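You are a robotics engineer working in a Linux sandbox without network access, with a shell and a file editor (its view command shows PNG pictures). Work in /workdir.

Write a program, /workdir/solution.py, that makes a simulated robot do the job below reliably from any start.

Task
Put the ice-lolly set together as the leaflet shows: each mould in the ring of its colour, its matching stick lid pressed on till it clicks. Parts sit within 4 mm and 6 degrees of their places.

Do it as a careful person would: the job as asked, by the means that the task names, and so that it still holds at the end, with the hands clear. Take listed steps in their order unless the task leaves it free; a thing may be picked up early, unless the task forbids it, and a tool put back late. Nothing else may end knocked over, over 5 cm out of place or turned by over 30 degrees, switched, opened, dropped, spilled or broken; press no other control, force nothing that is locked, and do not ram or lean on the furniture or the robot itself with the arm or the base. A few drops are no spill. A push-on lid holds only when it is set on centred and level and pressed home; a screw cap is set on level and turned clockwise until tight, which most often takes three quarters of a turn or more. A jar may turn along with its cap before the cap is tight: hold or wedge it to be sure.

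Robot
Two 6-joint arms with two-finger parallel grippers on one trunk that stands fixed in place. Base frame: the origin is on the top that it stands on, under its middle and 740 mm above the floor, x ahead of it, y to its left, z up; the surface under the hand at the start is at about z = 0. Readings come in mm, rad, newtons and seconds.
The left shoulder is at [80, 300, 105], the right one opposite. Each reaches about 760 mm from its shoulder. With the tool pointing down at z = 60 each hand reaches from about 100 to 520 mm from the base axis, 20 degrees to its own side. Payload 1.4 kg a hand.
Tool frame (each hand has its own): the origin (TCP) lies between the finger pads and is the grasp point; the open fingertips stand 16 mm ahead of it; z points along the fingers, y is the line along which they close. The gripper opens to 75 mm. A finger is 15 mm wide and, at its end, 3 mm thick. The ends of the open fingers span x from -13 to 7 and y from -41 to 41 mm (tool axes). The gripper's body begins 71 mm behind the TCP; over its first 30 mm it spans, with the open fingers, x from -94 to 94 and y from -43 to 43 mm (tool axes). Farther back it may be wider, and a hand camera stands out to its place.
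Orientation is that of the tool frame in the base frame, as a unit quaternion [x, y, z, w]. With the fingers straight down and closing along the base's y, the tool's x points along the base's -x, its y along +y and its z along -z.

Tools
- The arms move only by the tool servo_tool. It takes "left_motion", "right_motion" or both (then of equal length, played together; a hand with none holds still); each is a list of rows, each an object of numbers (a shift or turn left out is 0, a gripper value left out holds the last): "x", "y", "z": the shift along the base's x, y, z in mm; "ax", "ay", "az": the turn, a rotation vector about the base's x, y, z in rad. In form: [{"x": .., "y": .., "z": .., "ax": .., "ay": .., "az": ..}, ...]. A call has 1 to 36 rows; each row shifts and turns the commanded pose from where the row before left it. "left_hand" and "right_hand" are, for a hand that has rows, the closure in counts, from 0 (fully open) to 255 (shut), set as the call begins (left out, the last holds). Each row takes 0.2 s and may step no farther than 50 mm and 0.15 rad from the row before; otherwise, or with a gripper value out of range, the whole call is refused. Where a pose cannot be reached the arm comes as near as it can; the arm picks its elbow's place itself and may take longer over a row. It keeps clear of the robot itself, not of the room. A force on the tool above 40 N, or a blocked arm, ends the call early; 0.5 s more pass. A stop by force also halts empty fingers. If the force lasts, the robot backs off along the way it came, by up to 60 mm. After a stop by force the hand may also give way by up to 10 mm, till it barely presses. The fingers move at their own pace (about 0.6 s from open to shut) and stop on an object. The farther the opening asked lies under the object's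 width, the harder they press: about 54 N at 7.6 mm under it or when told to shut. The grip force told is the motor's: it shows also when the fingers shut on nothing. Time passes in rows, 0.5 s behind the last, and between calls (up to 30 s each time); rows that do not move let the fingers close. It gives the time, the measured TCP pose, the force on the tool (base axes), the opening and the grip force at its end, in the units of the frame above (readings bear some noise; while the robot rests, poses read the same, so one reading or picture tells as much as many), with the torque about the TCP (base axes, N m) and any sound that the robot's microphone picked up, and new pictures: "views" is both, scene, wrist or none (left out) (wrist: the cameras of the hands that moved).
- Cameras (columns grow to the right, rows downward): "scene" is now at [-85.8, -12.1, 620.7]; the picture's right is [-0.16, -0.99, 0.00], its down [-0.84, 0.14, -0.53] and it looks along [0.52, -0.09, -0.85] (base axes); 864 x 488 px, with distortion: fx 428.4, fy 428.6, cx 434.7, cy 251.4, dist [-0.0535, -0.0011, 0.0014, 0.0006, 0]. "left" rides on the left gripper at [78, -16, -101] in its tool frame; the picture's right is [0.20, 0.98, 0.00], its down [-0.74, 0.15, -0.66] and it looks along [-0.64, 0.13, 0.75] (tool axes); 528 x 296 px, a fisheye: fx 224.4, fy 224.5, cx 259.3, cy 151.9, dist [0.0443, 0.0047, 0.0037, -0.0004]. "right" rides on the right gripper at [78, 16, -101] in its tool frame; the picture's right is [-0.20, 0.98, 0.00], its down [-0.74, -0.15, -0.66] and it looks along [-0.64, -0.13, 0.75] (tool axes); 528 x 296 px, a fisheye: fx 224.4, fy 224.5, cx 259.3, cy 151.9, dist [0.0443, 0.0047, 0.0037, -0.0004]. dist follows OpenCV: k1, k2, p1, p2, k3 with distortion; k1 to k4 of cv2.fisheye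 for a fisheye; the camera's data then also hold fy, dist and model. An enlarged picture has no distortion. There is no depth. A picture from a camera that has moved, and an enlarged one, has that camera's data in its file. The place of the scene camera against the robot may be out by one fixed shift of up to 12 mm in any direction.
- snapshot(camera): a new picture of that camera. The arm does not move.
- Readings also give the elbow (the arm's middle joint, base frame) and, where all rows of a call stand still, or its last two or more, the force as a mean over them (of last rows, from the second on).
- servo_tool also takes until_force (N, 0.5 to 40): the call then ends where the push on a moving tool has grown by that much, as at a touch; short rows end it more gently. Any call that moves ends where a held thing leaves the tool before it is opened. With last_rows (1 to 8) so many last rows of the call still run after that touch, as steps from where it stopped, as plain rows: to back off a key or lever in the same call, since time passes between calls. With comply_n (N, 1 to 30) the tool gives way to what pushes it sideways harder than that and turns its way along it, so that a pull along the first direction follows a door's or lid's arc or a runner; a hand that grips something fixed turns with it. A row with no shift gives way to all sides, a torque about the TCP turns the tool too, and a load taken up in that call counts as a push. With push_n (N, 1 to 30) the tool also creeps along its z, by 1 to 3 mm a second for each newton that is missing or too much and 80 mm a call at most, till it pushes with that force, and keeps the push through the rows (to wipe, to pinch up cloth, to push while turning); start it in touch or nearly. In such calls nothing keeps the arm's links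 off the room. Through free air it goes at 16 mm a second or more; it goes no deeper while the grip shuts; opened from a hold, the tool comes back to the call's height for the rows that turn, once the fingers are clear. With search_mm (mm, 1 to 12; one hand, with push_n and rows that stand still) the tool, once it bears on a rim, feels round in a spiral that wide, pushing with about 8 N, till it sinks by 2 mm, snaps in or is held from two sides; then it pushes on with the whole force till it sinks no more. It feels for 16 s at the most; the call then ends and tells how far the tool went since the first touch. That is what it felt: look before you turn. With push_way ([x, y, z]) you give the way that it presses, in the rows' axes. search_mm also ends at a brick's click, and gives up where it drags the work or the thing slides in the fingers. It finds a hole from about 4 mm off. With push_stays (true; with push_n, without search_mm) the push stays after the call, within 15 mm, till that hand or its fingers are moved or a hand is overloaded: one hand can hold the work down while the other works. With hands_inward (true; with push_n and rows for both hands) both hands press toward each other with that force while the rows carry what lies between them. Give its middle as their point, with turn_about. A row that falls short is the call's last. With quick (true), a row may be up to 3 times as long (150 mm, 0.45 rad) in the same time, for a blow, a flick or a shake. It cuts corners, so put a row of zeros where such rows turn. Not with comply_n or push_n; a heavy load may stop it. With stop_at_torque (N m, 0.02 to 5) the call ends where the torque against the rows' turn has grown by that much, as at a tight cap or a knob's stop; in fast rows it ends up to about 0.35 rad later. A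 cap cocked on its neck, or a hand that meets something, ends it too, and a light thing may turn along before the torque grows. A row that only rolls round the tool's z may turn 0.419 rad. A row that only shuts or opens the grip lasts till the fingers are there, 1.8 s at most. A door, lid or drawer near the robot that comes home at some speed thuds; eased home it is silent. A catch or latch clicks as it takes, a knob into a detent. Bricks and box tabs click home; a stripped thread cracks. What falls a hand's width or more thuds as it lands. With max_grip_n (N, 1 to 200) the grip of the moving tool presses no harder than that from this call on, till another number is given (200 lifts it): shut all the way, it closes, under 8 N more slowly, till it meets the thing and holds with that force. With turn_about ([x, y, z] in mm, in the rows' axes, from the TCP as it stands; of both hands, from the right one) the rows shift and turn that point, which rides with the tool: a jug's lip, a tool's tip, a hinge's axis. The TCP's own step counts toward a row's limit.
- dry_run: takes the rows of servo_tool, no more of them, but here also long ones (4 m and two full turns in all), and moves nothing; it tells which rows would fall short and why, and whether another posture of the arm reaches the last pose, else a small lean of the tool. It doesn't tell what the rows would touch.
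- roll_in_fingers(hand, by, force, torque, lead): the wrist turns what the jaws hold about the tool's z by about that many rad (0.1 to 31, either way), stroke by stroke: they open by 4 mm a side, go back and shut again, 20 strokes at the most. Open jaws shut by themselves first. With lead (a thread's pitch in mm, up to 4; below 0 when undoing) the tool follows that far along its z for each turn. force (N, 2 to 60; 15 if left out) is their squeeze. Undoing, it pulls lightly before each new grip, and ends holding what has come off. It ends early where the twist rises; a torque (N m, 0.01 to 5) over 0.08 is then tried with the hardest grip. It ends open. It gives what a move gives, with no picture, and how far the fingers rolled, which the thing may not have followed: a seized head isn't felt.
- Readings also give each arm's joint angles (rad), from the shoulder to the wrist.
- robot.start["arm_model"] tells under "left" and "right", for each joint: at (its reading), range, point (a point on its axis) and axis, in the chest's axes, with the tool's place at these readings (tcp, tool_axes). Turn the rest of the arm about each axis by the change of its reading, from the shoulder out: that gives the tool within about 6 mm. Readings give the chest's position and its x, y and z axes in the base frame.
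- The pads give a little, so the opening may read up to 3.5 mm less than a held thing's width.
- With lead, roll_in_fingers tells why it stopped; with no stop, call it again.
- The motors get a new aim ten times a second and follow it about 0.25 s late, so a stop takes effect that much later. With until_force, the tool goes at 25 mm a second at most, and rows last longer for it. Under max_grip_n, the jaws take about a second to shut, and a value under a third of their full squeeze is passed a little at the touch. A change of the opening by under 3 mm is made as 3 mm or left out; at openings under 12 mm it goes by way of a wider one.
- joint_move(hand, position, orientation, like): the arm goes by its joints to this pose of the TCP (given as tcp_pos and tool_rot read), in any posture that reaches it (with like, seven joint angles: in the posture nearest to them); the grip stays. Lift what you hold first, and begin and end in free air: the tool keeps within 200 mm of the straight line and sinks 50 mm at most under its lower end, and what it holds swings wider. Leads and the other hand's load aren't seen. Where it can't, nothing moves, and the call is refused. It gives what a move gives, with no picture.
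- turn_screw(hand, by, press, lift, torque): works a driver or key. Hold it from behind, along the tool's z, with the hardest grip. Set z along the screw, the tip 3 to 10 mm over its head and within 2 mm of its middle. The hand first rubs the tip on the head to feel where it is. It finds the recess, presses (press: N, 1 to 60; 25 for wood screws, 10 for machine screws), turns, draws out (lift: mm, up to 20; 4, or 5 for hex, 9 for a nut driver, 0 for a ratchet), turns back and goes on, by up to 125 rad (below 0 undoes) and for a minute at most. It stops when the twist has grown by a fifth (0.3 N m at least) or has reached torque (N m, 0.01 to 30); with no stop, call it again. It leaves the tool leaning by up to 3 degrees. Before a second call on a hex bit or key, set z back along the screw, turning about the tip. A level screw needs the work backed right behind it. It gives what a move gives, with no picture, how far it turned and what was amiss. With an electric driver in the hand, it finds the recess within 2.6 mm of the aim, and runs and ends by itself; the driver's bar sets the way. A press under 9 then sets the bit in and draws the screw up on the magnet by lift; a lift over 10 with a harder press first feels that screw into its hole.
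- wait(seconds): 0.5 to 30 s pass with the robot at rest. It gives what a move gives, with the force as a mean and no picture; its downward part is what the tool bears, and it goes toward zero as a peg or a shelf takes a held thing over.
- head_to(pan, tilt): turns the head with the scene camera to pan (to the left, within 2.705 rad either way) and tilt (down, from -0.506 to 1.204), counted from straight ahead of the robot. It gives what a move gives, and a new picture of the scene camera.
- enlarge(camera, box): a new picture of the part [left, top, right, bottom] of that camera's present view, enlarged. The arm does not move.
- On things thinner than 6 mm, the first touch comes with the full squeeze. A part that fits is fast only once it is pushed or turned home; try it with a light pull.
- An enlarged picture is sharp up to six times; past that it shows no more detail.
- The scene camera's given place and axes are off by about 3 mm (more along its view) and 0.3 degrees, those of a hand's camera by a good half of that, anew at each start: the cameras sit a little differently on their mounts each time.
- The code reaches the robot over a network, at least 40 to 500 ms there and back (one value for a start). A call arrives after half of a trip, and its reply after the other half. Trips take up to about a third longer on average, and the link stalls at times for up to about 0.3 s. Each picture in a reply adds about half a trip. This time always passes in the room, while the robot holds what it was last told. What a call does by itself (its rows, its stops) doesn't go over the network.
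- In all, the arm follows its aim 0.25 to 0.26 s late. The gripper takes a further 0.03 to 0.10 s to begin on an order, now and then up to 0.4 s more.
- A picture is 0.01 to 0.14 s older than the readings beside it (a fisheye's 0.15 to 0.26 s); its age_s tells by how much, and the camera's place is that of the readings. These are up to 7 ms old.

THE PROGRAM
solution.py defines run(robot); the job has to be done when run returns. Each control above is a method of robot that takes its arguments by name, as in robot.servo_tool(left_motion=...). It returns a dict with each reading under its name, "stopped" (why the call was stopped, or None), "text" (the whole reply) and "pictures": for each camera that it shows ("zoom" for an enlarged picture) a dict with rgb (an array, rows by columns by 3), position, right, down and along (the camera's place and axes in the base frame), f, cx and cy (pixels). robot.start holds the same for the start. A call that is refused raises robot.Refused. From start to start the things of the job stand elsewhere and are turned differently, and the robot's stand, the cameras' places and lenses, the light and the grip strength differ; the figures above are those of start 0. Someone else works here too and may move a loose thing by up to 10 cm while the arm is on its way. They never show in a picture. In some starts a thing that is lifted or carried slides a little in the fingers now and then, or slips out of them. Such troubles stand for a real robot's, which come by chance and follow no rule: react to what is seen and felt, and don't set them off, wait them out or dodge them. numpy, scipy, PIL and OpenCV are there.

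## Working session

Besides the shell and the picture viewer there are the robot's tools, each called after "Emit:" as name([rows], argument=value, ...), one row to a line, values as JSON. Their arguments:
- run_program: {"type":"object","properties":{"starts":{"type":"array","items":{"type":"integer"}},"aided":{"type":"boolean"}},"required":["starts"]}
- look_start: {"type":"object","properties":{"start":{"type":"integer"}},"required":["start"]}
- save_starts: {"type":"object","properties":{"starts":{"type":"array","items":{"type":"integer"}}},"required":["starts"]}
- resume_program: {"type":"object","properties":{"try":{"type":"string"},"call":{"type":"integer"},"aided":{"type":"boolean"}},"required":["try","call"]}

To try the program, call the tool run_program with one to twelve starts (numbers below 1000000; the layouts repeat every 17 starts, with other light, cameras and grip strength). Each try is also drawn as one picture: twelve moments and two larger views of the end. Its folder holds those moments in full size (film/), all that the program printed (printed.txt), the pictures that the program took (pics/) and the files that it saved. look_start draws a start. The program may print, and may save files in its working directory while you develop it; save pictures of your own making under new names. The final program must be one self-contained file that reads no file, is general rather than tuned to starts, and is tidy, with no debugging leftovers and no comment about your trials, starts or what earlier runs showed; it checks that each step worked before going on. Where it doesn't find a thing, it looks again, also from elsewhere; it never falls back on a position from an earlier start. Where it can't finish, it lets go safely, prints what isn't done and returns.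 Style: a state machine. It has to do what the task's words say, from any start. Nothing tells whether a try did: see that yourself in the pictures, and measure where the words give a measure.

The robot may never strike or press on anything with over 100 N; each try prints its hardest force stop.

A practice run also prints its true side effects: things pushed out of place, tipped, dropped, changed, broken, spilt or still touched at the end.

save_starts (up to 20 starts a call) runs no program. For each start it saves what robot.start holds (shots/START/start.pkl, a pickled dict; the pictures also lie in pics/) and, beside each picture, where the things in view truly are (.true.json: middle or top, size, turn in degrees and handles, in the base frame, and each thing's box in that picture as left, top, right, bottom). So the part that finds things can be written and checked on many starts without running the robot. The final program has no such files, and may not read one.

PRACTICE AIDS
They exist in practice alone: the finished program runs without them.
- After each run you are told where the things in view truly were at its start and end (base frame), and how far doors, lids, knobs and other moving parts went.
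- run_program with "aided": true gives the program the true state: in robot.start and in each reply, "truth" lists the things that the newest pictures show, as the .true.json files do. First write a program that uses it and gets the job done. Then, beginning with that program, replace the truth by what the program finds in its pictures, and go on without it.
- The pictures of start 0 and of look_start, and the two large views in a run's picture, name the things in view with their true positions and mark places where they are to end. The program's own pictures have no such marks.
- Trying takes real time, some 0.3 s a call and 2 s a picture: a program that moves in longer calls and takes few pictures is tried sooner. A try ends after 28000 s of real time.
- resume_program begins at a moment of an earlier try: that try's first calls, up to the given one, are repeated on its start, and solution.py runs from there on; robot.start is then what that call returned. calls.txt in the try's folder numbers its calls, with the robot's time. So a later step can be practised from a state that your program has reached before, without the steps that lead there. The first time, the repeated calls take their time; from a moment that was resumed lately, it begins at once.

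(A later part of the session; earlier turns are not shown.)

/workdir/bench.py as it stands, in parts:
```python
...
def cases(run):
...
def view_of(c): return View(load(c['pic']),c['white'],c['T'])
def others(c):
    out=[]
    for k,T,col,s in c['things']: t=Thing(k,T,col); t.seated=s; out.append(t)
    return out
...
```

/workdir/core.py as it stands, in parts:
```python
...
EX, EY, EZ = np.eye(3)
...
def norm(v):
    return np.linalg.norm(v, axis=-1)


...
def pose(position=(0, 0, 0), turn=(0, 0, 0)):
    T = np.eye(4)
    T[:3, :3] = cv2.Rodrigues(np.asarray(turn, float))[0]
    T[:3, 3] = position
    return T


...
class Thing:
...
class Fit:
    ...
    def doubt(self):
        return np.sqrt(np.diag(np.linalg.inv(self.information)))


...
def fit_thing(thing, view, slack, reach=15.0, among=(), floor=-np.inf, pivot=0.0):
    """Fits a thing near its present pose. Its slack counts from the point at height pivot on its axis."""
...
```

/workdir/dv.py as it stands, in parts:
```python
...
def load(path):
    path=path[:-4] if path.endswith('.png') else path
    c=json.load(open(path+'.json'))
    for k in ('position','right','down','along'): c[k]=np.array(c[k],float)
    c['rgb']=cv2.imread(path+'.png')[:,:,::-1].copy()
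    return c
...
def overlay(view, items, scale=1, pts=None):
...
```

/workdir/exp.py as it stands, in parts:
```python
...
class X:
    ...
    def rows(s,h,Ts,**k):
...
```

View /workdir/v/a.png

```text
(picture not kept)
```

```bash
cd /workdir && cat src/p3_vision.py
```

```text
# ---------------------------------------------------------------------------
# Pictures
# ---------------------------------------------------------------------------

# Lowest and highest hue and least saturation, after white balance.
HUES = {"red": (-14, 11, 0.45), "orange": (14, 34, 0.58), "yellow": (37, 64, 0.48),
        "green": (85, 142, 0.36), "blue": (207, 234, 0.42), "purple": (250, 300, 0.36),
        "teal": (150, 206, 0.13)}

# Shading makes a coloured edge look this many pixels too far in.
EDGE_SHADE = 0.25


def white_of(rgb):
    """The colour of the table top, which is the brightest large thing in view."""
    image = cv2.blur(rgb, (5, 5)).reshape(-1, 3).astype(float)
    grey = image.mean(1)
    low, high = np.percentile(grey, [85, 98])
    return np.median(image[(grey >= low) & (grey <= high)], axis=0)


def camera_pose(picture):
    T = np.eye(4)
    u, _, vt = np.linalg.svd(np.stack([picture["right"], picture["down"], picture["along"]], 1))
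    T[:3, :3], T[:3, 3] = u @ vt, picture["position"]
    return T


class View:
    """A white-balanced picture with its camera's lens and pose."""

    def __init__(self, picture, white, T):
        self.T = T
        self.image = picture["rgb"].astype(np.float32) / np.float32(white)
        self.size = np.array(self.image.shape[1::-1])
        self.focal = np.array([picture["f"], picture.get("fy", picture["f"])], float)
        self.centre = np.array([picture["cx"], picture["cy"]], float) - 0.5
        self.model = picture.get("model")
        self.dist = np.asarray(picture.get("dist", ()), float)
        self.hsv = cv2.cvtColor(cv2.GaussianBlur(self.image, (0, 0), 0.9), cv2.COLOR_RGB2HSV)
        self.masks, self.edges = {}, {}

    def project(self, points):
        x, y, z = np.moveaxis(apply(inv(self.T), points), -1, 0)
        k = self.dist
        if self.model == "fisheye":
            r = np.hypot(x, y) + 1e-9
            t = np.minimum(np.arctan2(r, z), 1.7)
            scale = t * (1 + k[0] * t ** 2 + k[1] * t ** 4 + k[2] * t ** 6 + k[3] * t ** 8) / r
            x, y = x * scale, y * scale
        else:
            x, y = x / np.maximum(z, 1.0), y / np.maximum(z, 1.0)
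            if self.model:
                r = np.minimum(x * x + y * y, 3.0)
                scale = 1 + k[0] * r + k[1] * r ** 2 + k[4] * r ** 3
                x, y = (x * scale + 2 * k[2] * x * y + k[3] * (r + 2 * x * x),
                        y * scale + k[2] * (r + 2 * y * y) + 2 * k[3] * x * y)
        return np.stack([x, y], -1) * self.focal + self.centre

    def rays(self, pixels):
        xy = (np.asarray(pixels, float).reshape(-1, 2) - self.centre) / self.focal
        k = self.dist
        if self.model == "fisheye":
            seen = t = norm(xy) + 1e-9
            for _ in range(8):
                t = seen / (1 + k[0] * t ** 2 + k[1] * t ** 4 + k[2] * t ** 6 + k[3] * t ** 8)
            local = np.c_[xy * (np.sin(t) / seen)[:, None], np.cos(t)]
        else:
            if self.model:
                xy = cv2.undistortPoints(xy[:, None], np.eye(3), k)[:, 0]
            local = np.c_[xy, np.ones(len(xy))]
        return unit(local) @ self.T[:3, :3].T

    def on_level(self, pixels, z):
        """Where the pixels' rays meet the level plane at height z."""
        d = self.rays(pixels)
        return self.T[:3, 3] + d * ((z - self.T[2, 3]) / np.minimum(d[:, 2], -0.02))[:, None]

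    def shows(self, pixels, border=3):
        inside = np.all((pixels >= border) & (pixels <= self.size - 1 - border), axis=-1)
        if self.model == "fisheye":
            inside &= norm(pixels - self.centre) < 250
        return inside

    def sample(self, image, pixels):
        """The image's values at any array of pixels. OpenCV takes them in rows of a limited length."""
        shape = np.shape(pixels)[:-1]
        count = int(np.prod(shape))
        rows = np.resize(np.float32(pixels), (1 + count // 256, 256, 2))
        values = cv2.remap(image, rows, None, cv2.INTER_LINEAR, borderMode=cv2.BORDER_REPLICATE)
        return values.reshape((-1,) + image.shape[2:])[:count].reshape(shape + image.shape[2:])

    def mask(self, colour):
        if colour not in self.masks:
            low, high, saturation = HUES[colour]
            h, s, v = np.moveaxis(self.hsv, -1, 0)
            found = ((h - low) % 360 <= high - low) & (s > saturation) & (s * v > 0.03)
            found = cv2.medianBlur(found.astype(np.uint8), 3)
            self.masks[colour] = cv2.morphologyEx(found, cv2.MORPH_CLOSE, np.ones((3, 3), np.uint8))
        return self.masks[colour]

    def silhouette(self, members):
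        """A mask of the members' silhouette, cut to its bounds, and the pixel of its first corner."""
        hulls = [np.clip(self.project(corners), -3e3, 6e3) for _, shape, T in members for corners in shape.corners(T, 24)]
        low, high = (np.clip(f(np.vstack(hulls), 0) + d, 0, self.size).astype(int) for f, d in ((np.min, -1), (np.max, 2)))
        image = np.zeros(np.maximum(high - low, 1)[::-1], np.uint8)
        for hull in hulls if np.all(high > low) else ():
            cv2.fillConvexPoly(image, cv2.convexHull(np.round((hull - low) * 8).astype(np.int32)), 1, shift=3)
        return image, low

    def covered(self, members, grow=0):
        """A mask of the whole picture that marks the members and some pixels round them."""
        image = np.zeros(self.image.shape[:2], np.uint8)
        if members:
            patch, low = self.silhouette(members)
            rows, columns = np.nonzero(patch)
            image[rows + low[1], columns + low[0]] = 1
        return cv2.dilate(image, np.ones((2 * grow + 1,) * 2, np.uint8))

    def outline(self, colour):
        """Rays along the edges of a colour."""
        if colour not in self.edges:
            self.edges[colour] = self.edge(colour)
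        return self.grazing(*self.edges[colour])

    def edge(self, colour):
        """Points along the edges of a colour, placed to a fraction of a pixel, their normals, and which border a hole.

        A glossy part pales toward its rim, so the edge is the sharpest step at or a little outside the mask.
        """
        contours, nesting = cv2.findContours(self.mask(colour), cv2.RETR_CCOMP, cv2.CHAIN_APPROX_NONE)
        rows = [np.zeros((0, 6))]
        for k, contour in enumerate(contours):
            c, hole = contour[:, 0].astype(float), nesting[0, k, 3] >= 0
            if len(c) >= (60 if hole else 14):
                along = sum(np.roll(c, -n, 0) - np.roll(c, n, 0) for n in range(1, 5 + len(c) // 150))
                reach = 4 + (colour != "teal") * min(0.04 * np.sqrt(cv2.contourArea(contour)), 12)
                rows.append(np.c_[c, unit(np.c_[-along[:, 1], along[:, 0]]), np.tile((reach, hole), (len(c), 1))])
        rows = np.vstack(rows)
        rows = rows[self.shows(rows[:, :2])][::8 if colour == "teal" else 2]
        points, normals, reach, inner = rows[:, :2], rows[:, 2:4], rows[:, 4], rows[:, 5] > 0
        if len(rows) == 0:
            return points, normals, inner
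        steps = np.arange(-3.5, reach.max() + 0.01, 0.25)
        strip = self.sample(self.image, points[:, None] + np.minimum(steps, reach[:, None])[..., None] * normals[:, None])
        chroma = strip - 0.7 * strip.mean(-1, keepdims=True)
        level = np.einsum("nkc,nc->nk", chroma, unit(chroma[:, 2:7].mean(1) - chroma[:, -7:-2].mean(1)))
        fall = level[:, :-4] - level[:, 4:]
        near_peak = np.abs(steps[2:-2] - steps[2:-2][fall.argmax(1)][:, None]) <= 1.5
        weight = near_peak * np.maximum(fall - 0.5 * fall.max(1, keepdims=True), 0) + 1e-9
        return points + (weight @ steps[2:-2] / weight.sum(1) + EDGE_SHADE)[:, None] * normals, normals, inner

    def grazing(self, points, normals, inner=False):
        rays = outward = np.zeros((0, 3))
        if len(points):
            rays = self.rays(points)
            outward = self.rays(points + normals) - rays
        return Outline(np.tile(self.T[:3, 3], (len(rays), 1)), rays, unit(outward), norm(outward), np.resize(inner, len(rays)))


class Outline:
    """Rays that graze a thing: origin, direction, outward normal, the angle of one pixel, and if it borders a hole."""

    def __init__(self, *columns):
        self.origin, self.ray, self.outward, self.pixel, self.inner = self.columns = columns

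    def __len__(self):
        return len(self.ray)

    def __getitem__(self, index):
        return Outline(*(column[index] for column in self.columns))


# ---------------------------------------------------------------------------
# Fitting shapes to outlines
# ---------------------------------------------------------------------------

def body_gaps(body, T, outlines):
    """ray_gap for a rigid group of (colour, shape, pose) members, with each ray's noise and agreement."""
    out = []
    for colour, outline in outlines.items():
        members = [shape.ray_gap(T @ local, outline) for c, shape, local in body if c == colour and len(outline)]
        if members:
            gap, normal, point = (np.array(x) for x in zip(*members))
            pick = gap.argmin(0), np.arange(len(outline))
            gap, normal, point = gap[pick], normal[pick], point[pick]
            noise = np.hypot(0.35 * outline.pixel * norm(point - outline.origin), 0.08)
            out.append((gap, normal, point, noise, np.sum(normal * outline.outward, 1)))
    if not out:
        return np.zeros(0), np.zeros((0, 3)), np.zeros((0, 3)), np.zeros(0), np.zeros(0)
    return [np.concatenate(x) for x in zip(*out)]


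class Fit:
    """A fitted pose, with the rays that agree with it and its uncertainty (shift, turn)."""

    def __init__(self, T, gap, noise, good, information):
        self.T, self.gap, self.noise, self.good, self.information = T, gap, noise, good, information
        self.count = int(good.sum())
        self.share = self.count / max(len(good), 1)

    def doubt(self):
        return np.sqrt(np.diag(np.linalg.inv(self.information)))


def fit_body(body, T, outlines, slack, scales=(12, 8, 5, 3, 2, 1.2, 0.7, 0.4, 0.3, 0.3)):
    """Moves a body until its silhouette meets the outlines.

    slack is how far it may be expected to move: three shifts of its origin and three turns.
    """
    prior, stiffness = T, np.diag(1 / np.square(slack))
    for scale in scales:
        gap, normal, point, noise, agreement = body_gaps(body, T, outlines)
        width = np.maximum(scale, 2.5 * noise)
        weight = (agreement > (0.3 if scale > 4 else 0.8)) / (1 + (gap / width) ** 2) ** 2
        weight = weight / np.maximum(2.5 * noise, 0.3 * scale) ** 2
        J = np.c_[normal, np.cross(point - T[:3, 3], normal)]
        information = J.T @ (weight[:, None] * J) + stiffness
        strayed = step_between(prior, T)
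        step = np.linalg.solve(information, J.T @ (weight * gap) - stiffness @ strayed)
        T = stepped(T, step * min(1.0, 0.35 / (norm(step[3:]) + 1e-9)))
    gap, _, _, noise, agreement = body_gaps(body, T, outlines)
    return Fit(T, gap, noise, (np.abs(gap) < np.maximum(3 * noise, 0.5)) & (agreement > 0.8), information)


def outlines_near(members, view, reach, rivals=(), floor=-np.inf):
    """The outlines above floor that pass within reach (mm) of members of their colour and are not a rival's."""
    outlines = {}
    for colour in {colour for colour, _, _ in members if colour in HUES}:
        outline = view.outline(colour)
        if len(outline):
            gap, _, point, _, agreement = body_gaps(members, HERE, {colour: outline})
            near = (gap < reach) & (point[:, 2] > floor) & (~outline.inner | (gap > -6) & (agreement > 0.7))
            for c, shape, T in rivals:
                if c == colour:
                    near &= np.abs(shape.ray_gap(T, outline)[0]) > np.minimum(np.abs(gap), 2.5)
            outlines[colour] = outline[np.flatnonzero(near)[::max(1, near.sum() // 150)]]
    return outlines


def members_of(things, *without):
    return [member for thing in things if thing not in without for member in thing.placed()]


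def fit_thing(thing, view, slack, reach=15.0, among=(), floor=-np.inf, pivot=0.0):
    """Fits a thing near its present pose. Its slack counts from the point at height pivot on its axis."""
    scales = [scale for scale in (20, 12, 8, 5, 3, 2, 1.2, 0.7, 0.4, 0.3, 0.3) if scale < reach]
    outlines = outlines_near(thing.placed(), view, reach, members_of(among, thing), floor)
    fit = fit_body(thing.placed(pose(-pivot * EZ)), thing.T @ pose(pivot * EZ), outlines, slack, scales)
    fit.T = fit.T @ pose(-pivot * EZ)
    return fit


def stitch(tiles):
    """Joins enlarged pictures of one camera pose into one large pinhole picture."""
    f = float(np.median([tile["f"] for tile in tiles]))
    corners = np.array([(np.array(corner) - (t["cx"], t["cy"])) * f / t["f"]
                        for t in tiles for corner in ((0, 0), t["rgb"].shape[1::-1])])
    centre = -corners.min(0)
    size = tuple(int(n) for n in corners.max(0) + centre)
    rgb = np.zeros(size[::-1] + (3,), np.uint8)
    for tile in tiles:
        scale = f / tile["f"]
        offset = centre - 0.5 - scale * (np.array([tile["cx"], tile["cy"]]) - 0.5)
        M = np.array([[scale, 0, offset[0]], [0, scale, offset[1]]])
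        cv2.warpAffine(tile["rgb"], M, size, rgb, cv2.INTER_LINEAR, cv2.BORDER_TRANSPARENT)
    return dict(tiles[0], rgb=rgb, f=f, cx=centre[0], cy=centre[1])
```

```bash
cd /workdir && cat bench.py && cat dv.py && sed -n 1,140p src/p2_shapes.py
```

```text
import sys,glob,pickle,os; sys.path.insert(0,'/workdir')
import core
from core import *
from dv import *
np.set_printoptions(precision=1,suppress=True,linewidth=200)
def cases(run):
    calls=[l.split() for l in open(run+'/calls.txt')]; n=[int(c[0]) for c in calls if c[3] in('head_to','enlarge','snapshot')]
    pics=[p for p in sorted(glob.glob(run+'/pics/*.png'),key=lambda p:int(os.path.basename(p).split('_')[0])) if '/000_' not in p]
    if len(n)!=len(pics): print(run,'mismatch',len(n),len(pics))
    P=dict(zip(n,pics)); f=open(run+'/cases.pkl','rb'); out=[]
    while True:
        try: c=pickle.load(f)
        except EOFError: return out
        c['pic']=P.get(c['call']); c['run']=run; out.append(c)
def view_of(c): return View(load(c['pic']),c['white'],c['T'])
def others(c):
    out=[]
    for k,T,col,s in c['things']: t=Thing(k,T,col); t.seated=s; out.append(t)
    return out
def pairs(runs):
    out=[]
    for run in sorted(sum((glob.glob(f'runs/{r}_start*') for r in runs),[])):
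        if not os.path.exists(run+'/cases.pkl'): continue
        C=cases(run)
        for i,c in enumerate(C):
            if c['who']=='seat_lid' and c['truth'] and C[i-4]['truth']: out.append((C[i-4],c))
    return out
import json, cv2, numpy as np
def load(path):
    path=path[:-4] if path.endswith('.png') else path
    c=json.load(open(path+'.json'))
    for k in ('position','right','down','along'): c[k]=np.array(c[k],float)
    c['rgb']=cv2.imread(path+'.png')[:,:,::-1].copy()
    return c
def proj(c,P):
    d=np.asarray(P,float)-c['position']
    x,y,z=d@c['right'],d@c['down'],d@c['along']
    m=c.get('model')
    if m=='fisheye':
        r=np.hypot(x,y)+1e-9; t=np.arctan2(r,z); k=c['dist']
        s=t*(1+k[0]*t**2+k[1]*t**4+k[2]*t**6+k[3]*t**8)/r; x,y=x*s,y*s
    else:
        x,y=x/z,y/z
        if m:
            k=c['dist']; r=x*x+y*y; s=1+k[0]*r+k[1]*r*r+k[4]*r**3
            x,y=x*s+2*k[2]*x*y+k[3]*(r+2*x*x),y*s+k[2]*(r+2*y*y)+2*k[3]*x*y
    return np.stack([c['cx']+c['f']*x,c['cy']+c.get('fy',c['f'])*y],-1)
def rect(c,o,ex,ey,w,h,s):
    X,Y=np.meshgrid((np.arange(int(w*s))+.5)/s-w/2,(np.arange(int(h*s))+.5)/s-h/2)
    uv=proj(c,np.array(o)+X[...,None]*np.array(ex)-Y[...,None]*np.array(ey)).astype(np.float32)
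    return cv2.remap(c['rgb'],uv[...,0],uv[...,1],cv2.INTER_CUBIC)
def grid(im,w,h,s,step=10):
    im=im.copy()
    for x in range(-(int(w/2)//step)*step,int(w/2)+1,step):
        u=int((x+w/2)*s); cv2.line(im,(u,0),(u,8),(255,255,0),1); cv2.putText(im,str(x),(u-10,20),0,0.35,(255,255,0),1)
        for y in range(-(int(h/2)//step)*step,int(h/2)+1,step):
            v=int((h/2-y)*s); cv2.circle(im,(u,v),1,(0,255,255),-1)
    for y in range(-(int(h/2)//step)*step,int(h/2)+1,step):
        v=int((h/2-y)*s); cv2.putText(im,str(y),(2,v+4),0,0.35,(255,255,0),1)
    return im
def save(f,rgb): cv2.imwrite(f,np.ascontiguousarray(rgb[:,:,::-1]))
def overlay(view, items, scale=1, pts=None):
    im=np.clip(view.image*200,0,255).astype(np.uint8)
    im=cv2.resize(im,None,fx=scale,fy=scale,interpolation=cv2.INTER_CUBIC)
    for shape,T in items:
        m=np.zeros(im.shape[:2],np.uint8)
        for rim in shape.corners(T,64):
            uv=(np.clip(view.project(rim),-3e3,3e3)+.5)*scale-.5
            cv2.fillConvexPoly(m,cv2.convexHull(np.round(uv*8).astype(np.int32)),1,shift=3)
        cv2.drawContours(im,cv2.findContours(m,cv2.RETR_EXTERNAL,cv2.CHAIN_APPROX_NONE)[0],-1,(0,255,255),1)
    return np.ascontiguousarray(im[:,:,::-1])
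def truth(s):
    T={}
    for cam in ('left','right','scene'):
        for o in json.load(open(f'/workdir/shots/{s}/pics/000_{cam}.true.json'))['things']: T[o['name']]=o
    return T
def undump(f,robot=None):
    import pickle
    class U(pickle.Unpickler):
        def persistent_load(s,p): return robot
    return U(open(f,'rb')).load()


# ---------------------------------------------------------------------------
# Shapes. Each tells its distance from points, its distance from rays and the
# corners of its convex pieces.
# ---------------------------------------------------------------------------

COARSE_TURNS = np.linspace(0, np.pi, 19)
FINE_TURNS = np.linspace(-1, 1, 11) * np.pi / 22


class Round:
    """A union of convex pieces about the z axis, each a list of circles (height, radius) from the top down."""

    def __init__(self, *pieces):
        self.pieces = [np.array(piece, float) for piece in pieces]
        self.height, self.radius = np.vstack(self.pieces).T
        sizes = [len(piece) for piece in pieces]
        self.first = np.cumsum([0] + sizes[:-1])
        self.piece_of = np.repeat(np.arange(len(sizes)), sizes)
        self.solid = min(sizes) > 1

    def corners(self, T, count=32):
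        a = np.linspace(0, 2 * np.pi, count, endpoint=False)
        return [apply(T, np.stack([np.outer(p[:, 1], np.cos(a)), np.outer(p[:, 1], np.sin(a)),
                                   np.outer(p[:, 0], 1 + 0 * a)], -1).reshape(-1, 3)) for p in self.pieces]

    def lowest(self, T):
        """The lowest point of the shape at a pose."""
        down = unit(T[2, 2] * T[:3, 2] - EZ) * (abs(T[2, 2]) < 0.99999)
        points = T[:3, 3] + self.height[:, None] * T[:3, 2] + self.radius[:, None] * down
        return points[points[:, 2].argmin()]

    def skin(self, spacing):
        """Points spread over the surface."""
        points = []
        for piece in self.pieces:
            for z in np.linspace(piece[0, 0], piece[-1, 0], 2 + int((piece[0, 0] - piece[-1, 0]) / spacing)):
                r = np.interp(-z, -piece[:, 0], piece[:, 1])
                a = np.linspace(0, 2 * np.pi, 3 + int(2 * np.pi * r / spacing), endpoint=False)
                points.append(np.c_[r * np.cos(a), r * np.sin(a), z + 0 * a])
        return np.vstack(points)

    def distance(self, points):
        r, z = np.hypot(points[..., 0], points[..., 1]), points[..., 2]
        out = []
        for piece in self.pieces:
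            side = r - np.interp(-z, -piece[:, 0], piece[:, 1])
            end = np.maximum(z - piece[0, 0], piece[-1, 0] - z)
            out.append(np.hypot(np.maximum(side, 0), np.maximum(end, 0)) + np.minimum(np.maximum(side, end), 0))
        return np.min(out, 0)

    def ray_gap(self, T, outline):
        """For each ray: its signed distance from the silhouette, the normal and the nearest point."""
        o, d, axis, origin = outline.origin, outline.ray, T[:3, 2], T[:3, 3]
        rows = np.arange(len(d))
        cosine = d @ axis
        sine = np.sqrt(np.maximum(1 - cosine ** 2, 1e-12))
        e1 = (axis - cosine[:, None] * d) / sine[:, None]
        u = np.sum((o - origin) * e1, 1)
        across = o - origin - u[:, None] * e1 - np.sum((o - origin) * d, 1)[:, None] * d
        v, e2 = norm(across), unit(across)

        def gaps(turns):
            c, s = np.cos(turns), np.sin(turns)
            reach = ((sine[:, None] * c)[..., None] * self.height
                     + np.hypot(cosine[:, None] * c, s)[..., None] * self.radius)
            return (u[:, None] * c + v[:, None] * s)[..., None] - reach

        coarse = np.minimum.reduceat(gaps(COARSE_TURNS[None]), self.first, axis=2)
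        piece = coarse.max(1).argmin(1)
        turns = COARSE_TURNS[coarse[rows, :, piece].argmax(1)][:, None] + FINE_TURNS
        fine = np.where((self.piece_of == piece[:, None])[:, None], gaps(turns), np.inf)
        best = fine.min(2).argmax(1)
        circle = fine[rows, best].argmin(1)
        turn = turns[rows, best][:, None]
        normal = np.cos(turn) * e1 + np.sin(turn) * e2
        on_rim = (origin + self.height[circle, None] * axis
                  + self.radius[circle, None] * unit(normal - (normal @ axis)[:, None] * axis))
        side = np.cross(axis, normal)
        slant = np.sum(d * side, 1)
        depth = (np.sum((origin - o) * side, 1) * slant + 0.02 * np.sum((on_rim - o) * d, 1)) / (slant ** 2 + 0.02)
        return fine[rows, best, circle], normal, o + depth[:, None] * d


class Box:
    """A box between two corners, with holes (x, y, radius) along z."""

    solid = True

    def __init__(self, low, high, holes=()):
        self.low, self.high, self.holes = np.array(low, float), np.array(high, float), holes
        self.middle, self.half = (self.low + self.high) / 2, (self.high - self.low) / 2

    def corners(self, T, count=None):
        return [apply(T, list(product(*zip(self.low, self.high))))]

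    def skin(self, spacing):
        points = np.array(list(product(*(np.linspace(a, b, 2 + int((b - a) / spacing))
                                         for a, b in zip(self.low, self.high)))))
        return points[self.distance(points) < 0.1]

    def distance(self, points):
        beyond = np.abs(points - self.middle) - self.half
        out = norm(np.maximum(beyond, 0)) + np.minimum(beyond.max(-1), 0)
        for x, y, radius in self.holes:
            out = np.maximum(out, radius - np.hypot(points[..., 0] - x, points[..., 1] - y))
        return out

    def ray_gap(self, T, outline):
        o, d = apply(inv(T), outline.origin) - self.middle, outline.ray @ T[:3, :3]
        rows = np.arange(len(d))
        normals = unit(np.cross(d[:, None], np.eye(3)))
        normals *= np.sign(np.sum(normals * o[:, None], -1, keepdims=True))
        gaps = np.sum(normals * o[:, None], -1) - np.abs(normals) @ self.half
        edge = gaps.argmax(1)
        normal, flat = normals[rows, edge], d * (1 - np.eye(3)[edge])
        depth = np.sum((np.sign(normal) * self.half - o) * flat, 1) / (np.sum(flat * flat, 1) + 1e-9)
        return gaps[rows, edge], normal @ T[:3, :3].T, outline.origin + depth[:, None] * outline.ray

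    def ray_hit(self, T, origin, rays):
        """How far each ray runs until it meets the box."""
        o, d = apply(inv(T), origin), rays @ T[:3, :3] + 1e-9
        a, b = (self.low - o) / d, (self.high - o) / d
        enter, leave = np.minimum(a, b).max(-1), np.maximum(a, b).min(-1)
        return np.where((enter < leave) & (enter > 0), enter, np.inf)


# ---------------------------------------------------------------------------
# The things on the table, each a list of members (colour, shape, pose).
# A mould's origin is the middle of its mouth and a lid's the middle of its
# disc's underside, so the two agree on a closed mould. The plate's origin is
# the middle of its upper face; its large hole and the stand's thick pin are at +x.
# ---------------------------------------------------------------------------

HERE = np.eye(4)
MOULD = Round([(0, 21), (-14, 21)], [(-14, 18), (-57, 18), (-85, 11.5)])
LID = Round([(36, 4), (34.8, 6.8), (32, 8), (4, 8)], [(4, 20.5), (3, 21.5), (0, 21.5)],
            [(0, 14.4), (-5.7, 14.4), (-7, 13)], [(-7, 4), (-49, 4), (-52, 2)])
SHAPES = {"mould": MOULD, "lid": LID, "closed mould": Round(*LID.pieces[:2], *MOULD.pieces)}
```

View /workdir/runs/036_start40/fit154.jpg

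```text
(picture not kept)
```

```bash
cd /workdir && cat > t_a.py <<'E'
from bench import *
C=[c for c in cases('runs/036_start40') if c['call'] in (530,532,537)]
ims=[]
for c in C[::4]:
    if c['who']!='likeliest': continue
    v=view_of(c); k,T,col=c['thing']; t=Thing(k,T,col)
    print(c['call'],c['pic'],v.focal,v.centre,v.size,'cam',v.T[:3,3],'dist',norm(T[:3,3]-v.T[:3,3]),'truth',c['truth'])
    f=fit_thing(t,v,c['slack'],c['reach'],others(c))
    print(' prior',T[:3,3],T[:3,2].round(3).tolist(),'fit',f.T[:3,3],f.T[:3,2].round(3).tolist(),f.count,f.share,f.doubt())
    Tt=pose(np.array(c['truth']['centre'])+8*EZ)
    for X in (T,f.T,Tt):
        im=overlay(v,[(t.shape,X)])
        if X is f.T:
            p,n,inner=v.edges[col]
            for q in p: cv2.circle(im,tuple(int(a+.5) for a in q),1,(0,0,255),-1)
        ims.append(im)
cv2.imwrite('v/a.png',np.vstack([np.hstack([cv2.resize(i,(528,528)) for i in ims[k:k+3]]) for k in range(0,6,3)]))
E
python3 t_a.py
```

```text
530 runs/036_start40/pics/573_zoom.png [652.6 652.6] [277.1 444.7] [528 528] cam [ 290.3 -277.6  207. ] dist 142.92748413182952 truth {'name': 'green stick lid', 'centre': [408.0, -292.0, 123.0], 'size': [43.0, 43.0, 88.0], 'yaw': -91.0, 'tilt': 0, 'foot_top_z': [79.0, 167.0]}
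 prior [ 409.8 -291.3  129.7] [-0.004, 0.003, 1.0] fit [ 416.  -292.8  125.7] [-0.023, -0.01, 1.0] 126 0.5625 [0.4 0.1 0.2 0.  0.  0.1]
532 runs/036_start40/pics/575_zoom.png [695.9 695.9] [281.6 451.6] [528 528] cam [175.6 -70.5 246.8] dist 149.9551431408644 truth {'name': 'green stick lid', 'centre': [242.0, 28.0, 160.0], 'size': [43.0, 43.0, 88.0], 'yaw': -29.0, 'tilt': 2, 'foot_top_z': [115.0, 205.0]}
 prior [248.8  31.4 164.7] [-0.014, -0.008, 1.0] fit [249.8  34.4 163.9] [-0.04, -0.037, 0.999] 104 0.6380368098159509 [0.2 0.3 0.2 0.  0.  0.1]
537 runs/036_start40/pics/580_zoom.png [465.2 465.2] [274.7 401.3] [528 528] cam [181.9 -70.7 247.6] dist 153.75396655016874 truth {'name': 'green stick lid', 'centre': [244.0, 24.0, 154.0], 'size': [43.0, 43.0, 88.0], 'yaw': -29.0, 'tilt': 4, 'foot_top_z': [108.0, 200.0]}
 prior [252.5  31.6 157.2] [0.002, 0.002, 1.0] fit [251.9  30.6 157.4] [0.001, -0.004, 1.0] 178 0.615916955017301 [0.2 0.3 0.3 0.  0.  0.1]
```

View /workdir/v/a.png

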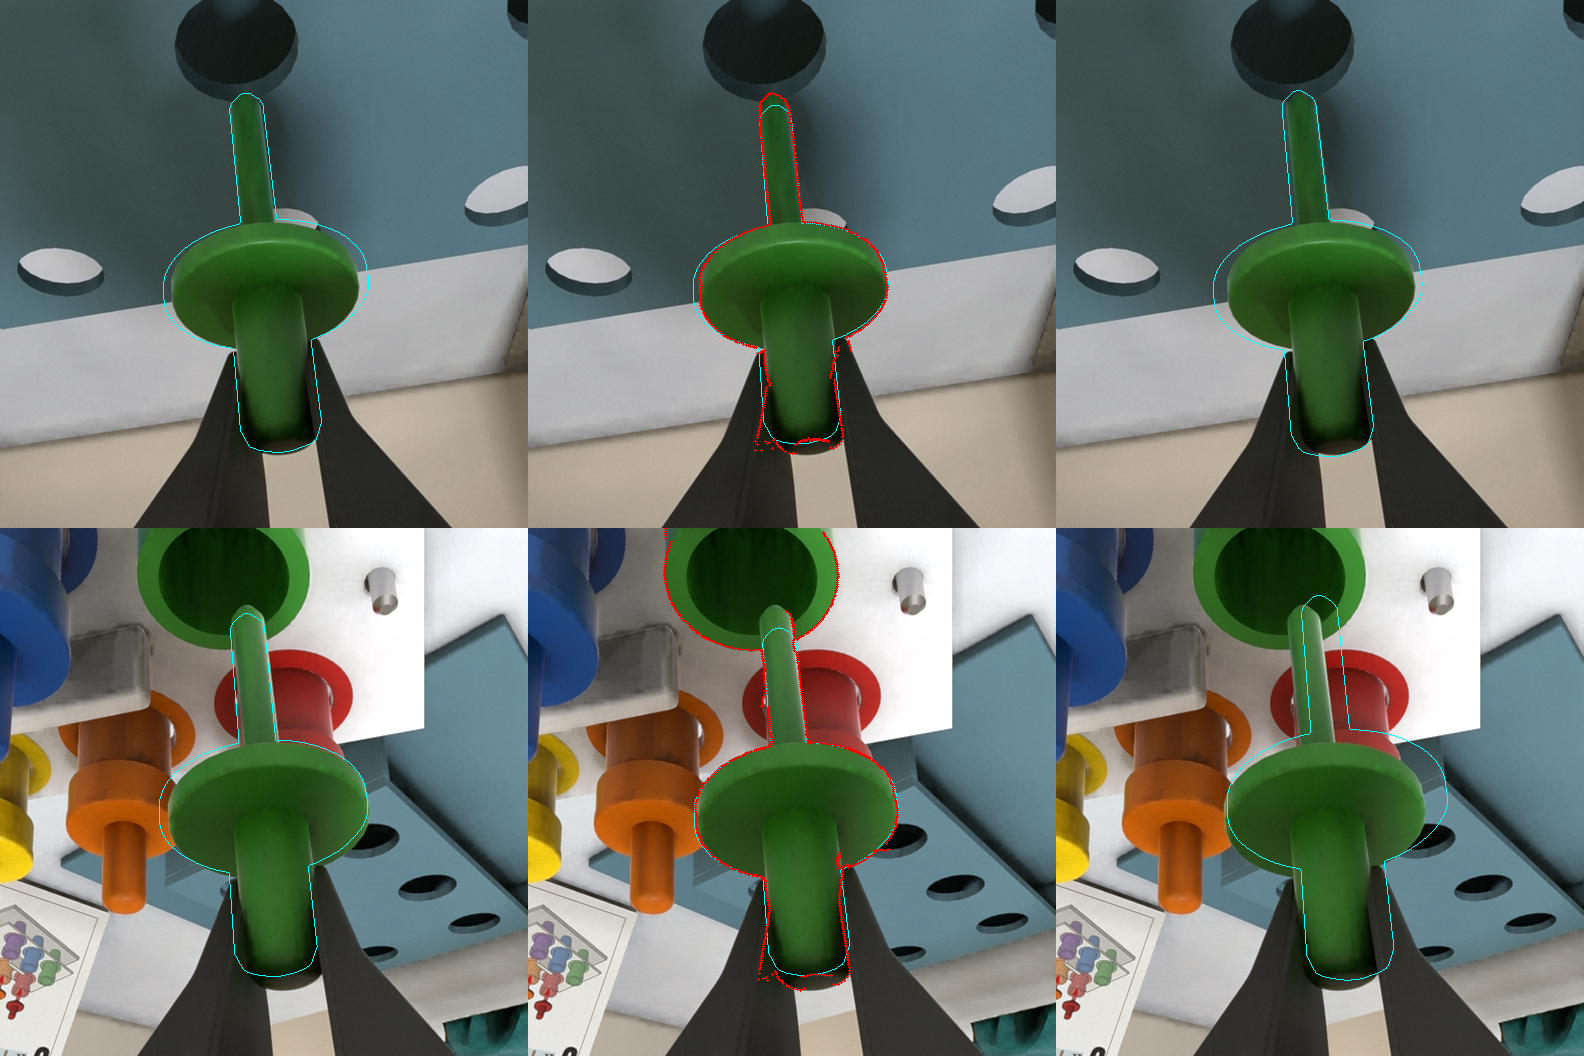

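```bash
cd /workdir && cat src/p5_arm.py; cat runs/036_start40/pics/573_zoom.json; grep -E "^(524|530|532|537|553|555) " runs/036_start40/calls.txt | cut -c1-200
```

```text
# ---------------------------------------------------------------------------
# An arm. Its joint readings are off by some degrees, so it is calibrated from
# its own camera's pictures. Joint vectors are readings; poses are true ones.
# ---------------------------------------------------------------------------

class Trouble(Exception):
    """A step did not go as planned."""


OPEN = 75.0
MISHAPS = ("out of reach", "leant on")

# Slices of a finger: place along the tool's z, reach along its -x, thickness.
FINGER = ((14.5, 9, 3), (7, 13, 4.4), (0, 17, 5.5), (-10, 25, 8), (-20, 33, 11), (-31, 43, 16), (-45, 58, 23),
          (-64, 94, 29))

# Spheres round the links: frame, centre, radius.
LINKS = ([(1, (0, 0, z), 52) for z in (140, 200, 264)] + [(2, (-60, 0, z), 50) for z in (15, 60, 125, 190, 245)]
         + [(3, (0, 0, 60), 45), (3, (-64, 0, WRIST), 44)])
UPPER_LINK = Box((-31, -40, -31), (31, 40, UPPER_ARM))
PEDESTAL = Round([(80, 38), (0, 38)])

# How stiffly the motors hold the joints (N mm a rad).
STIFFNESS = np.array([300.0, 300.0, 300.0, 15.0, 15.0, 15.0]) * 1000
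JOINT_AXES = (2, 1, 1, 1, 0, 2)

# How far friction makes each joint trail its command, and the tool (shift, turn).
FRICTION = np.array([2.0, 5.0, 3.0, 10.0, 10.0, 8.0]) / 1000
TRAIL = np.repeat([2.0, 0.008], 3)

# Expected errors of the six joints, of the base (shift, turn) and of the camera's mount (shift, turn).
ERROR_SPREAD = np.r_[np.repeat([0.015, 0.045], 3), 9.0, 9.0, 4.0, np.repeat([0.003, 1.0, 0.003], 3)]


def gripper_spheres(hand):
    """Spheres round the shut gripper: x, y, z, radius and the side to which each moves as it opens."""
    y = 18 if hand == "right" else -18
    return np.array([(x, side * thick / 2, z, thick / 2, side) for z, back, thick in FINGER
                     for x in np.linspace(thick / 2 - back, 7 - thick / 2, 4) for side in (-1, 1)]
                    + [corner for side in (-1, 1) for corner in ((-90, side * 26, -62, 6, side), (-90, side * 42, -82, 4, 0))]
                    + [(x, y, -89, 17, 0) for x in (-80, -55, -30, -5) for y in (-33, 0, 33)]
                    + [(-75, 0, -112, 22, 0)] + [(-44, 0, z, 36, 0) for z in (-115, -145, -175)]
                    + [(x, y * x / 86, -122, 15, 0) for x in (5, 30, 55)] + [(86, y, -113, 24, 0)])


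class Arm:
    def __init__(self, robot, hand):
        self.robot, self.hand = robot, hand
        self.read(robot.start)
        self.target, self.lead, self.aim = self.q, np.zeros(6), forward(hand, self.q)
        self.lens = robot.start["pictures"][hand]
        self.white = white_of(self.lens["rgb"])
        self.mount = inv(self.aim) @ camera_pose(self.lens)
        self.gripper = gripper_spheres(hand)
        self.opening, self.clicks, self.came_by = OPEN, 0, []
        self.error, self.marks = np.zeros(18), []
        self.postures, self.doubt = [], 32.0       # from where it has been calibrated, and how far (mm) it may be off

    def read(self, reply):
        self.q = joints_from_reading(self.hand, reply[f"{self.hand}_joint angles"])
        self.gap = reply[f"{self.hand}_finger_gap"]
        self.force = np.array(reply[f"{self.hand}_ft_force"])

    def base(self):
        return shifted(turned(HERE, self.error[9:12], ARM_BASE[self.hand]), self.error[6:9])

    def tool(self, q=None):
        return self.base() @ forward(self.hand, (self.q if q is None else q) + self.error[:6])

    def mount_fix(self):
        return shifted(turned(HERE, self.error[15:], self.mount[:3, 3]), self.error[12:15])

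    def camera(self, q=None):
        return self.tool(q) @ self.mount_fix() @ self.mount

    def solve(self, T):
        """Joint readings for tool poses, and how far (rad) they stay inside their ranges."""
        q, room = inverse(self.hand, inv(self.base()) @ T)
        q = q - self.error[:6]
        return q, np.minimum(room, np.minimum(q - JOINT_LOW, JOINT_HIGH - q).min(-1))

    def gripper_points(self, opening):
        return self.gripper[:, :3] + np.multiply.outer(opening, self.gripper[:, 4] / 2)[..., None] * EY

    def frames(self, q):
        """The frames of the links. The error of the base belongs to the hand's readings, not to the shoulder."""
        frames = link_frames(self.hand, q + self.error[:6])
        return frames[:2] + [self.base() @ frame for frame in frames[2:]]

    def spheres(self, q, opening):
        """Centres and radii of the spheres round the links and the gripper, and the frames of the links."""
        frames = self.frames(q)
        links = np.stack([frames[k][..., :3, :] @ (*centre, 1) for k, centre, _ in LINKS], -2)
        centres = np.concatenate([links, apply(frames[-1], self.gripper_points(opening))], -2)
        return centres, np.r_[[radius for _, _, radius in LINKS], self.gripper[:, 3]], frames

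    def members(self):
        """The arm as an obstacle to the other one."""
        centres, radii, _ = self.spheres(self.q, OPEN)
        blocks = [*zip(centres[:len(LINKS)], radii), *((apply(self.tool(), (0, 0, z)), 100) for z in (-130, -60))]
        blocks.append((ARM_BASE[self.hand] + 70 * EZ, 70))
        return [(None, Round([(r, r), (-r, r)]), pose(centre)) for centre, r in blocks]

    # Moving

    def run(self, path, **options):
        """Plays a list of joint vectors, one a row, and tells why it stopped early, if it did."""
        for first in range(0, len(path), 36):
            rows = []
            for T in forward(self.hand, np.array(path[first:first + 36])):
                aim = stepped(T, self.lead)
                rows.append(dict(zip(("x", "y", "z", "ax", "ay", "az"), step_between(self.aim, aim).tolist())))
                self.aim = aim
            reply = self.robot.servo_tool(**{f"{self.hand}_motion": rows}, **options)
            self.read(reply)
            self.clicks += any(line.startswith("heard") and ("snap" in line or "click" in line)
                               for line in reply["text"].splitlines())
            stop = reply["stopped"] or next((words for words in MISHAPS if words in reply["text"]), None)
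            if stop:
                self.target, self.lead, self.aim = self.q, np.zeros(6), forward(self.hand, self.q)
                return stop
        self.target = path[-1]
        return None

    def move(self, path, **options):
        stop = self.run(path, **options)
        if stop:
            raise Trouble(f"the {self.hand} arm was stopped: {stop}")

    def sweep(self, corners):
        """Moves along straight lines between joint vectors, slowing down at each."""
        path, start, self.lead = [], self.target, self.lead - np.clip(self.lead, -TRAIL, TRAIL)
        for end in corners:
            fine = forward(self.hand, np.linspace(start, end, 31))
            effort = np.maximum(norm(np.diff(fine[:, :3, 3], axis=0)) / 44, norm(rotvec(fine[1:] @ inv(fine[:-1]))) / 0.135)
            effort = np.r_[0, np.cumsum(np.maximum(effort, np.abs(end - start).max() / 30 / 0.15) + 1e-9)]
            t = np.linspace(0, 1, 2 + int(1.55 * effort[-1]))[1:]
            shares = np.interp(t - np.sin(2 * np.pi * t) / (4 * np.pi), effort / effort[-1], np.linspace(0, 1, 31))
            path += list(start + shares[:, None] * (end - start))
            start = end
        self.came_by = [self.target] + path
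        self.move(path + [path[-1]] * 2)
        self.came_by = []

    def retreat(self):
        """Goes back a little along a sweep that was stopped."""
        way, self.came_by = self.came_by, []
        if way:
            self.sweep([way[max(0, np.argmin(norm(np.array(way) - self.q)) - 3)]])

    def glide(self, *poses, step=5.0, touch=None):
        """Moves slowly along straight lines through tool poses, since the soft wrist strays from them at speed.

        With touch (N), it ends where it meets that force, and tells if it did.
        """
        path = [self.target]
        for end in poses:
            start = self.tool(path[-1])
            distance, angle = apart(start, end)
            count = 1 + int(max(distance, 100 * angle) / step)
            q, room = self.solve(blend(start, end, np.arange(1, count + 1) / count))
            if room.min() < -0.01:
                raise Trouble(f"the {self.hand} arm cannot reach that far")
            path += list(q)
        rows = list(path[1:] + FRICTION * np.tanh(np.diff(path, axis=0) / 0.002))
        stop = self.run(rows + [rows[-1], path[-1]], **({"until_force": touch} if touch else {}))
        if stop and "as was asked" not in stop:
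            raise Trouble(f"the {self.hand} arm was stopped: {stop}")
        return bool(stop)

    def miss(self):
        """The shift and turn that are missing to the target."""
        return step_between(forward(self.hand, self.q), forward(self.hand, self.target))

    def settle(self, tolerance=1.3):
        """Leads the command past the target until the soft joints have arrived."""
        for _ in range(3):
            distance, angle = norm(self.miss().reshape(2, 3))
            if max(distance, 110 * angle) < tolerance:
                break
            if distance > 14:
                raise Trouble(f"the {self.hand} hand is caught on something")
            self.lead = self.lead + 0.8 * self.miss()
            self.move([self.target] * 2)

    def strain(self, q, point, force):
        """How far the joints' commands must lie beyond the joints for the tool to push with that force."""
        torques = [np.sum(np.cross(point - frame[..., :3, 3], force) * frame[..., :3, axis], -1)
                   for frame, axis in zip(self.frames(q), JOINT_AXES)]
        return np.stack(torques, -1) / STIFFNESS

    def push(self, point, before, after):
        """Changes evenly the force with which the tool pushes down at a point."""
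        rest = self.target
        start, end = (rest + self.strain(rest, point, -force * EZ) for force in (before, after))
        self.move(list(np.linspace(start, end, 2 + int(np.abs(end - start).sum() / 0.06))[1:]) + [end] * 2)
        self.target = rest

    def set_fingers(self, opening):
        self.opening = min(opening, OPEN)
        self.move([self.target] * 4, **{f"{self.hand}_hand": int(round(255 * (1 - self.opening / OPEN)))})

    # Looking

    def view_of(self, picture):
        return View(picture, self.white, self.tool() @ self.mount_fix() @ inv(forward(self.hand, self.q)) @ camera_pose(picture))

    def look(self):
        return self.view_of(self.robot.snapshot(camera=self.hand)["pictures"][self.hand])

    def look_closely(self, points):
        """An enlarged view of the part of the picture that holds the points."""
        lens = View(self.lens, self.white, self.camera())
        pixels = lens.project(points)
        half = np.clip(np.ptp(pixels, axis=0).max() / 2 + 8, 44, 130)
        middle = np.clip((pixels.min(0) + pixels.max(0)) / 2, half, lens.size - half)
        box = [int(n) for n in np.r_[middle - half, middle + half]]
        return self.view_of(self.robot.enlarge(camera=self.hand, box=box)["pictures"]["zoom"])

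    def learn(self, view, things, doubt):
        """Calibrates on the coloured things in a view, and tells how far (mm) they were from where expected."""
        members = [member for thing in things if thing.sure for member in thing.placed() if member[0] in COLOURS]
        eye, expected = pose(view.T[:3, 3]), view.T
        scales = [scale for scale in (45, 35, 25, 18, 12, 8, 5, 3, 2, 1.5, 1, 1) if scale < 1.2 * doubt]
        fit = fit_body([(colour, shape, inv(eye) @ T) for colour, shape, T in members], eye,
                       outlines_near(members, view, 1.5 * doubt), doubt * np.repeat([0.4, 0.002], 3), scales)
        view.T = eye @ inv(fit.T) @ expected
        to_tool, misses = inv(self.tool() @ self.mount_fix()) @ expected @ inv(view.T), []
        for colour, shape, T in members:
            outlines = outlines_near([(colour, shape, T)], view, 5, [m for m in members if m[2] is not T])
            fit = fit_body([(colour, shape, HERE)], T, outlines, (4, 4, 4, 1e-3, 1e-3, 1e-3), (3, 2, 1, 0.7, 0.5))
            if fit.count >= 20 and fit.share > 0.5 and norm(fit.doubt()[:3]) < 3:
                middle = shape.height.mean() * EZ
                self.marks.append((self.q, apply(to_tool @ fit.T, middle), apply(T, middle)))
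                ray = unit(apply(expected @ inv(view.T) @ fit.T, middle) - expected[:3, 3])
                misses.append(norm(np.cross(ray, apply(T, middle) - expected[:3, 3])))
        if misses:
            self.calibrate()
        view.T = self.camera()
        return float(np.median(misses)) if len(misses) >= 3 else None

    def calibrated(self):
        postures, marks = len(self.postures), len(self.marks)
        return postures >= 5 and marks >= 16 and self.doubt <= 8 or postures >= 12

    def calibrate(self):
        q, seen, known = (np.array(column) for column in zip(*self.marks))
        sight = seen - self.mount[:3, 3]
        ray, depth_noise = unit(sight), 1.0 + 0.025 * norm(sight)

        def misfit(error):
            self.error = error
            miss = apply(inv(self.tool(q) @ self.mount_fix()), known[:, None])[:, 0] - seen
            along = np.sum(miss * ray, 1)
            miss = np.c_[(miss - along[:, None] * ray) / 1.5, along / depth_noise]
            return np.r_[(miss / (1 + norm(miss)[:, None] ** 2 / 2) ** 0.25).ravel(), error / ERROR_SPREAD]

        self.error = least_squares(misfit, self.error, x_scale=ERROR_SPREAD, max_nfev=25).x
{"position": [291.8, -281.2, 208.2], "right": [0.1288, 0.9894, 0.0665], "down": [0.3565, -0.1088, 0.928], "along": [0.9254, -0.0958, -0.3667], "f": 652.6, "cx": 277.6, "cy": 445.2, "age_s": 0.221}524 1169.2 s enlarge
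530 1181.7 s enlarge
532 1186.6 s enlarge
537 1192.6 s enlarge
553 1228.9 s enlarge
555 1232.7 s enlarge
```

```bash
cd /workdir && python3 - <<'E'
import glob,json,collections
from PIL import Image
c=collections.Counter(); rows=[]
for p in sorted(glob.glob('runs/036_start*/pics/*zoom.png')):
    s=Image.open(p).size
    if s[0]>600: c['scene',s]+=1; continue
    j=json.load(open(p[:-4]+'.json')); c['w',s[0],s[1]//20*20 if s[1]<528 else s[1]]+=1
    if s==(528,528): rows.append((j['f'],j['cx'],j['cy'],'fy' in j))
print(sorted((k,v) for k,v in c.items() if k[0]=='w')); print([(k,v) for k,v in c.items() if k[0]=='scene'][:10]); print(rows[:20])
E
cat e3.py
```

```text
[(('w', 528, 528), 612)]
[(('scene', (864, 486)), 400)]
[(989.9, 250.2, 554.1, False), (884.7, 269.6, 330.7, False), (914.6, 269.8, 348.3, False), (339.5, 337.3, 319.6, False), (332.5, 356.0, 319.8, False), (332.5, 356.0, 319.8, False), (331.6, 358.3, 319.8, False), (706.5, 255.0, 571.4, False), (580.0, 275.0, 437.0, False), (594.1, 287.2, 437.2, False), (492.7, 266.4, 420.0, False), (695.9, 282.8, 564.8, False), (580.0, 275.0, 437.0, False), (551.5, 268.0, 419.7, False), (460.1, 260.2, 396.4, False), (713.7, 287.2, 568.8, False), (585.6, 280.2, 435.1, False), (581.7, 281.8, 432.7, False), (481.5, 260.3, 411.3, False), (704.5, 289.0, 571.7, False)]
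import sys; sys.path.insert(0,'/workdir')
import dev
from dev import *
dev.STOP=lambda J,name: name=='verify'
def run(robot): dev.run(robot,'033_start13/state_369_choose.pkl')
```

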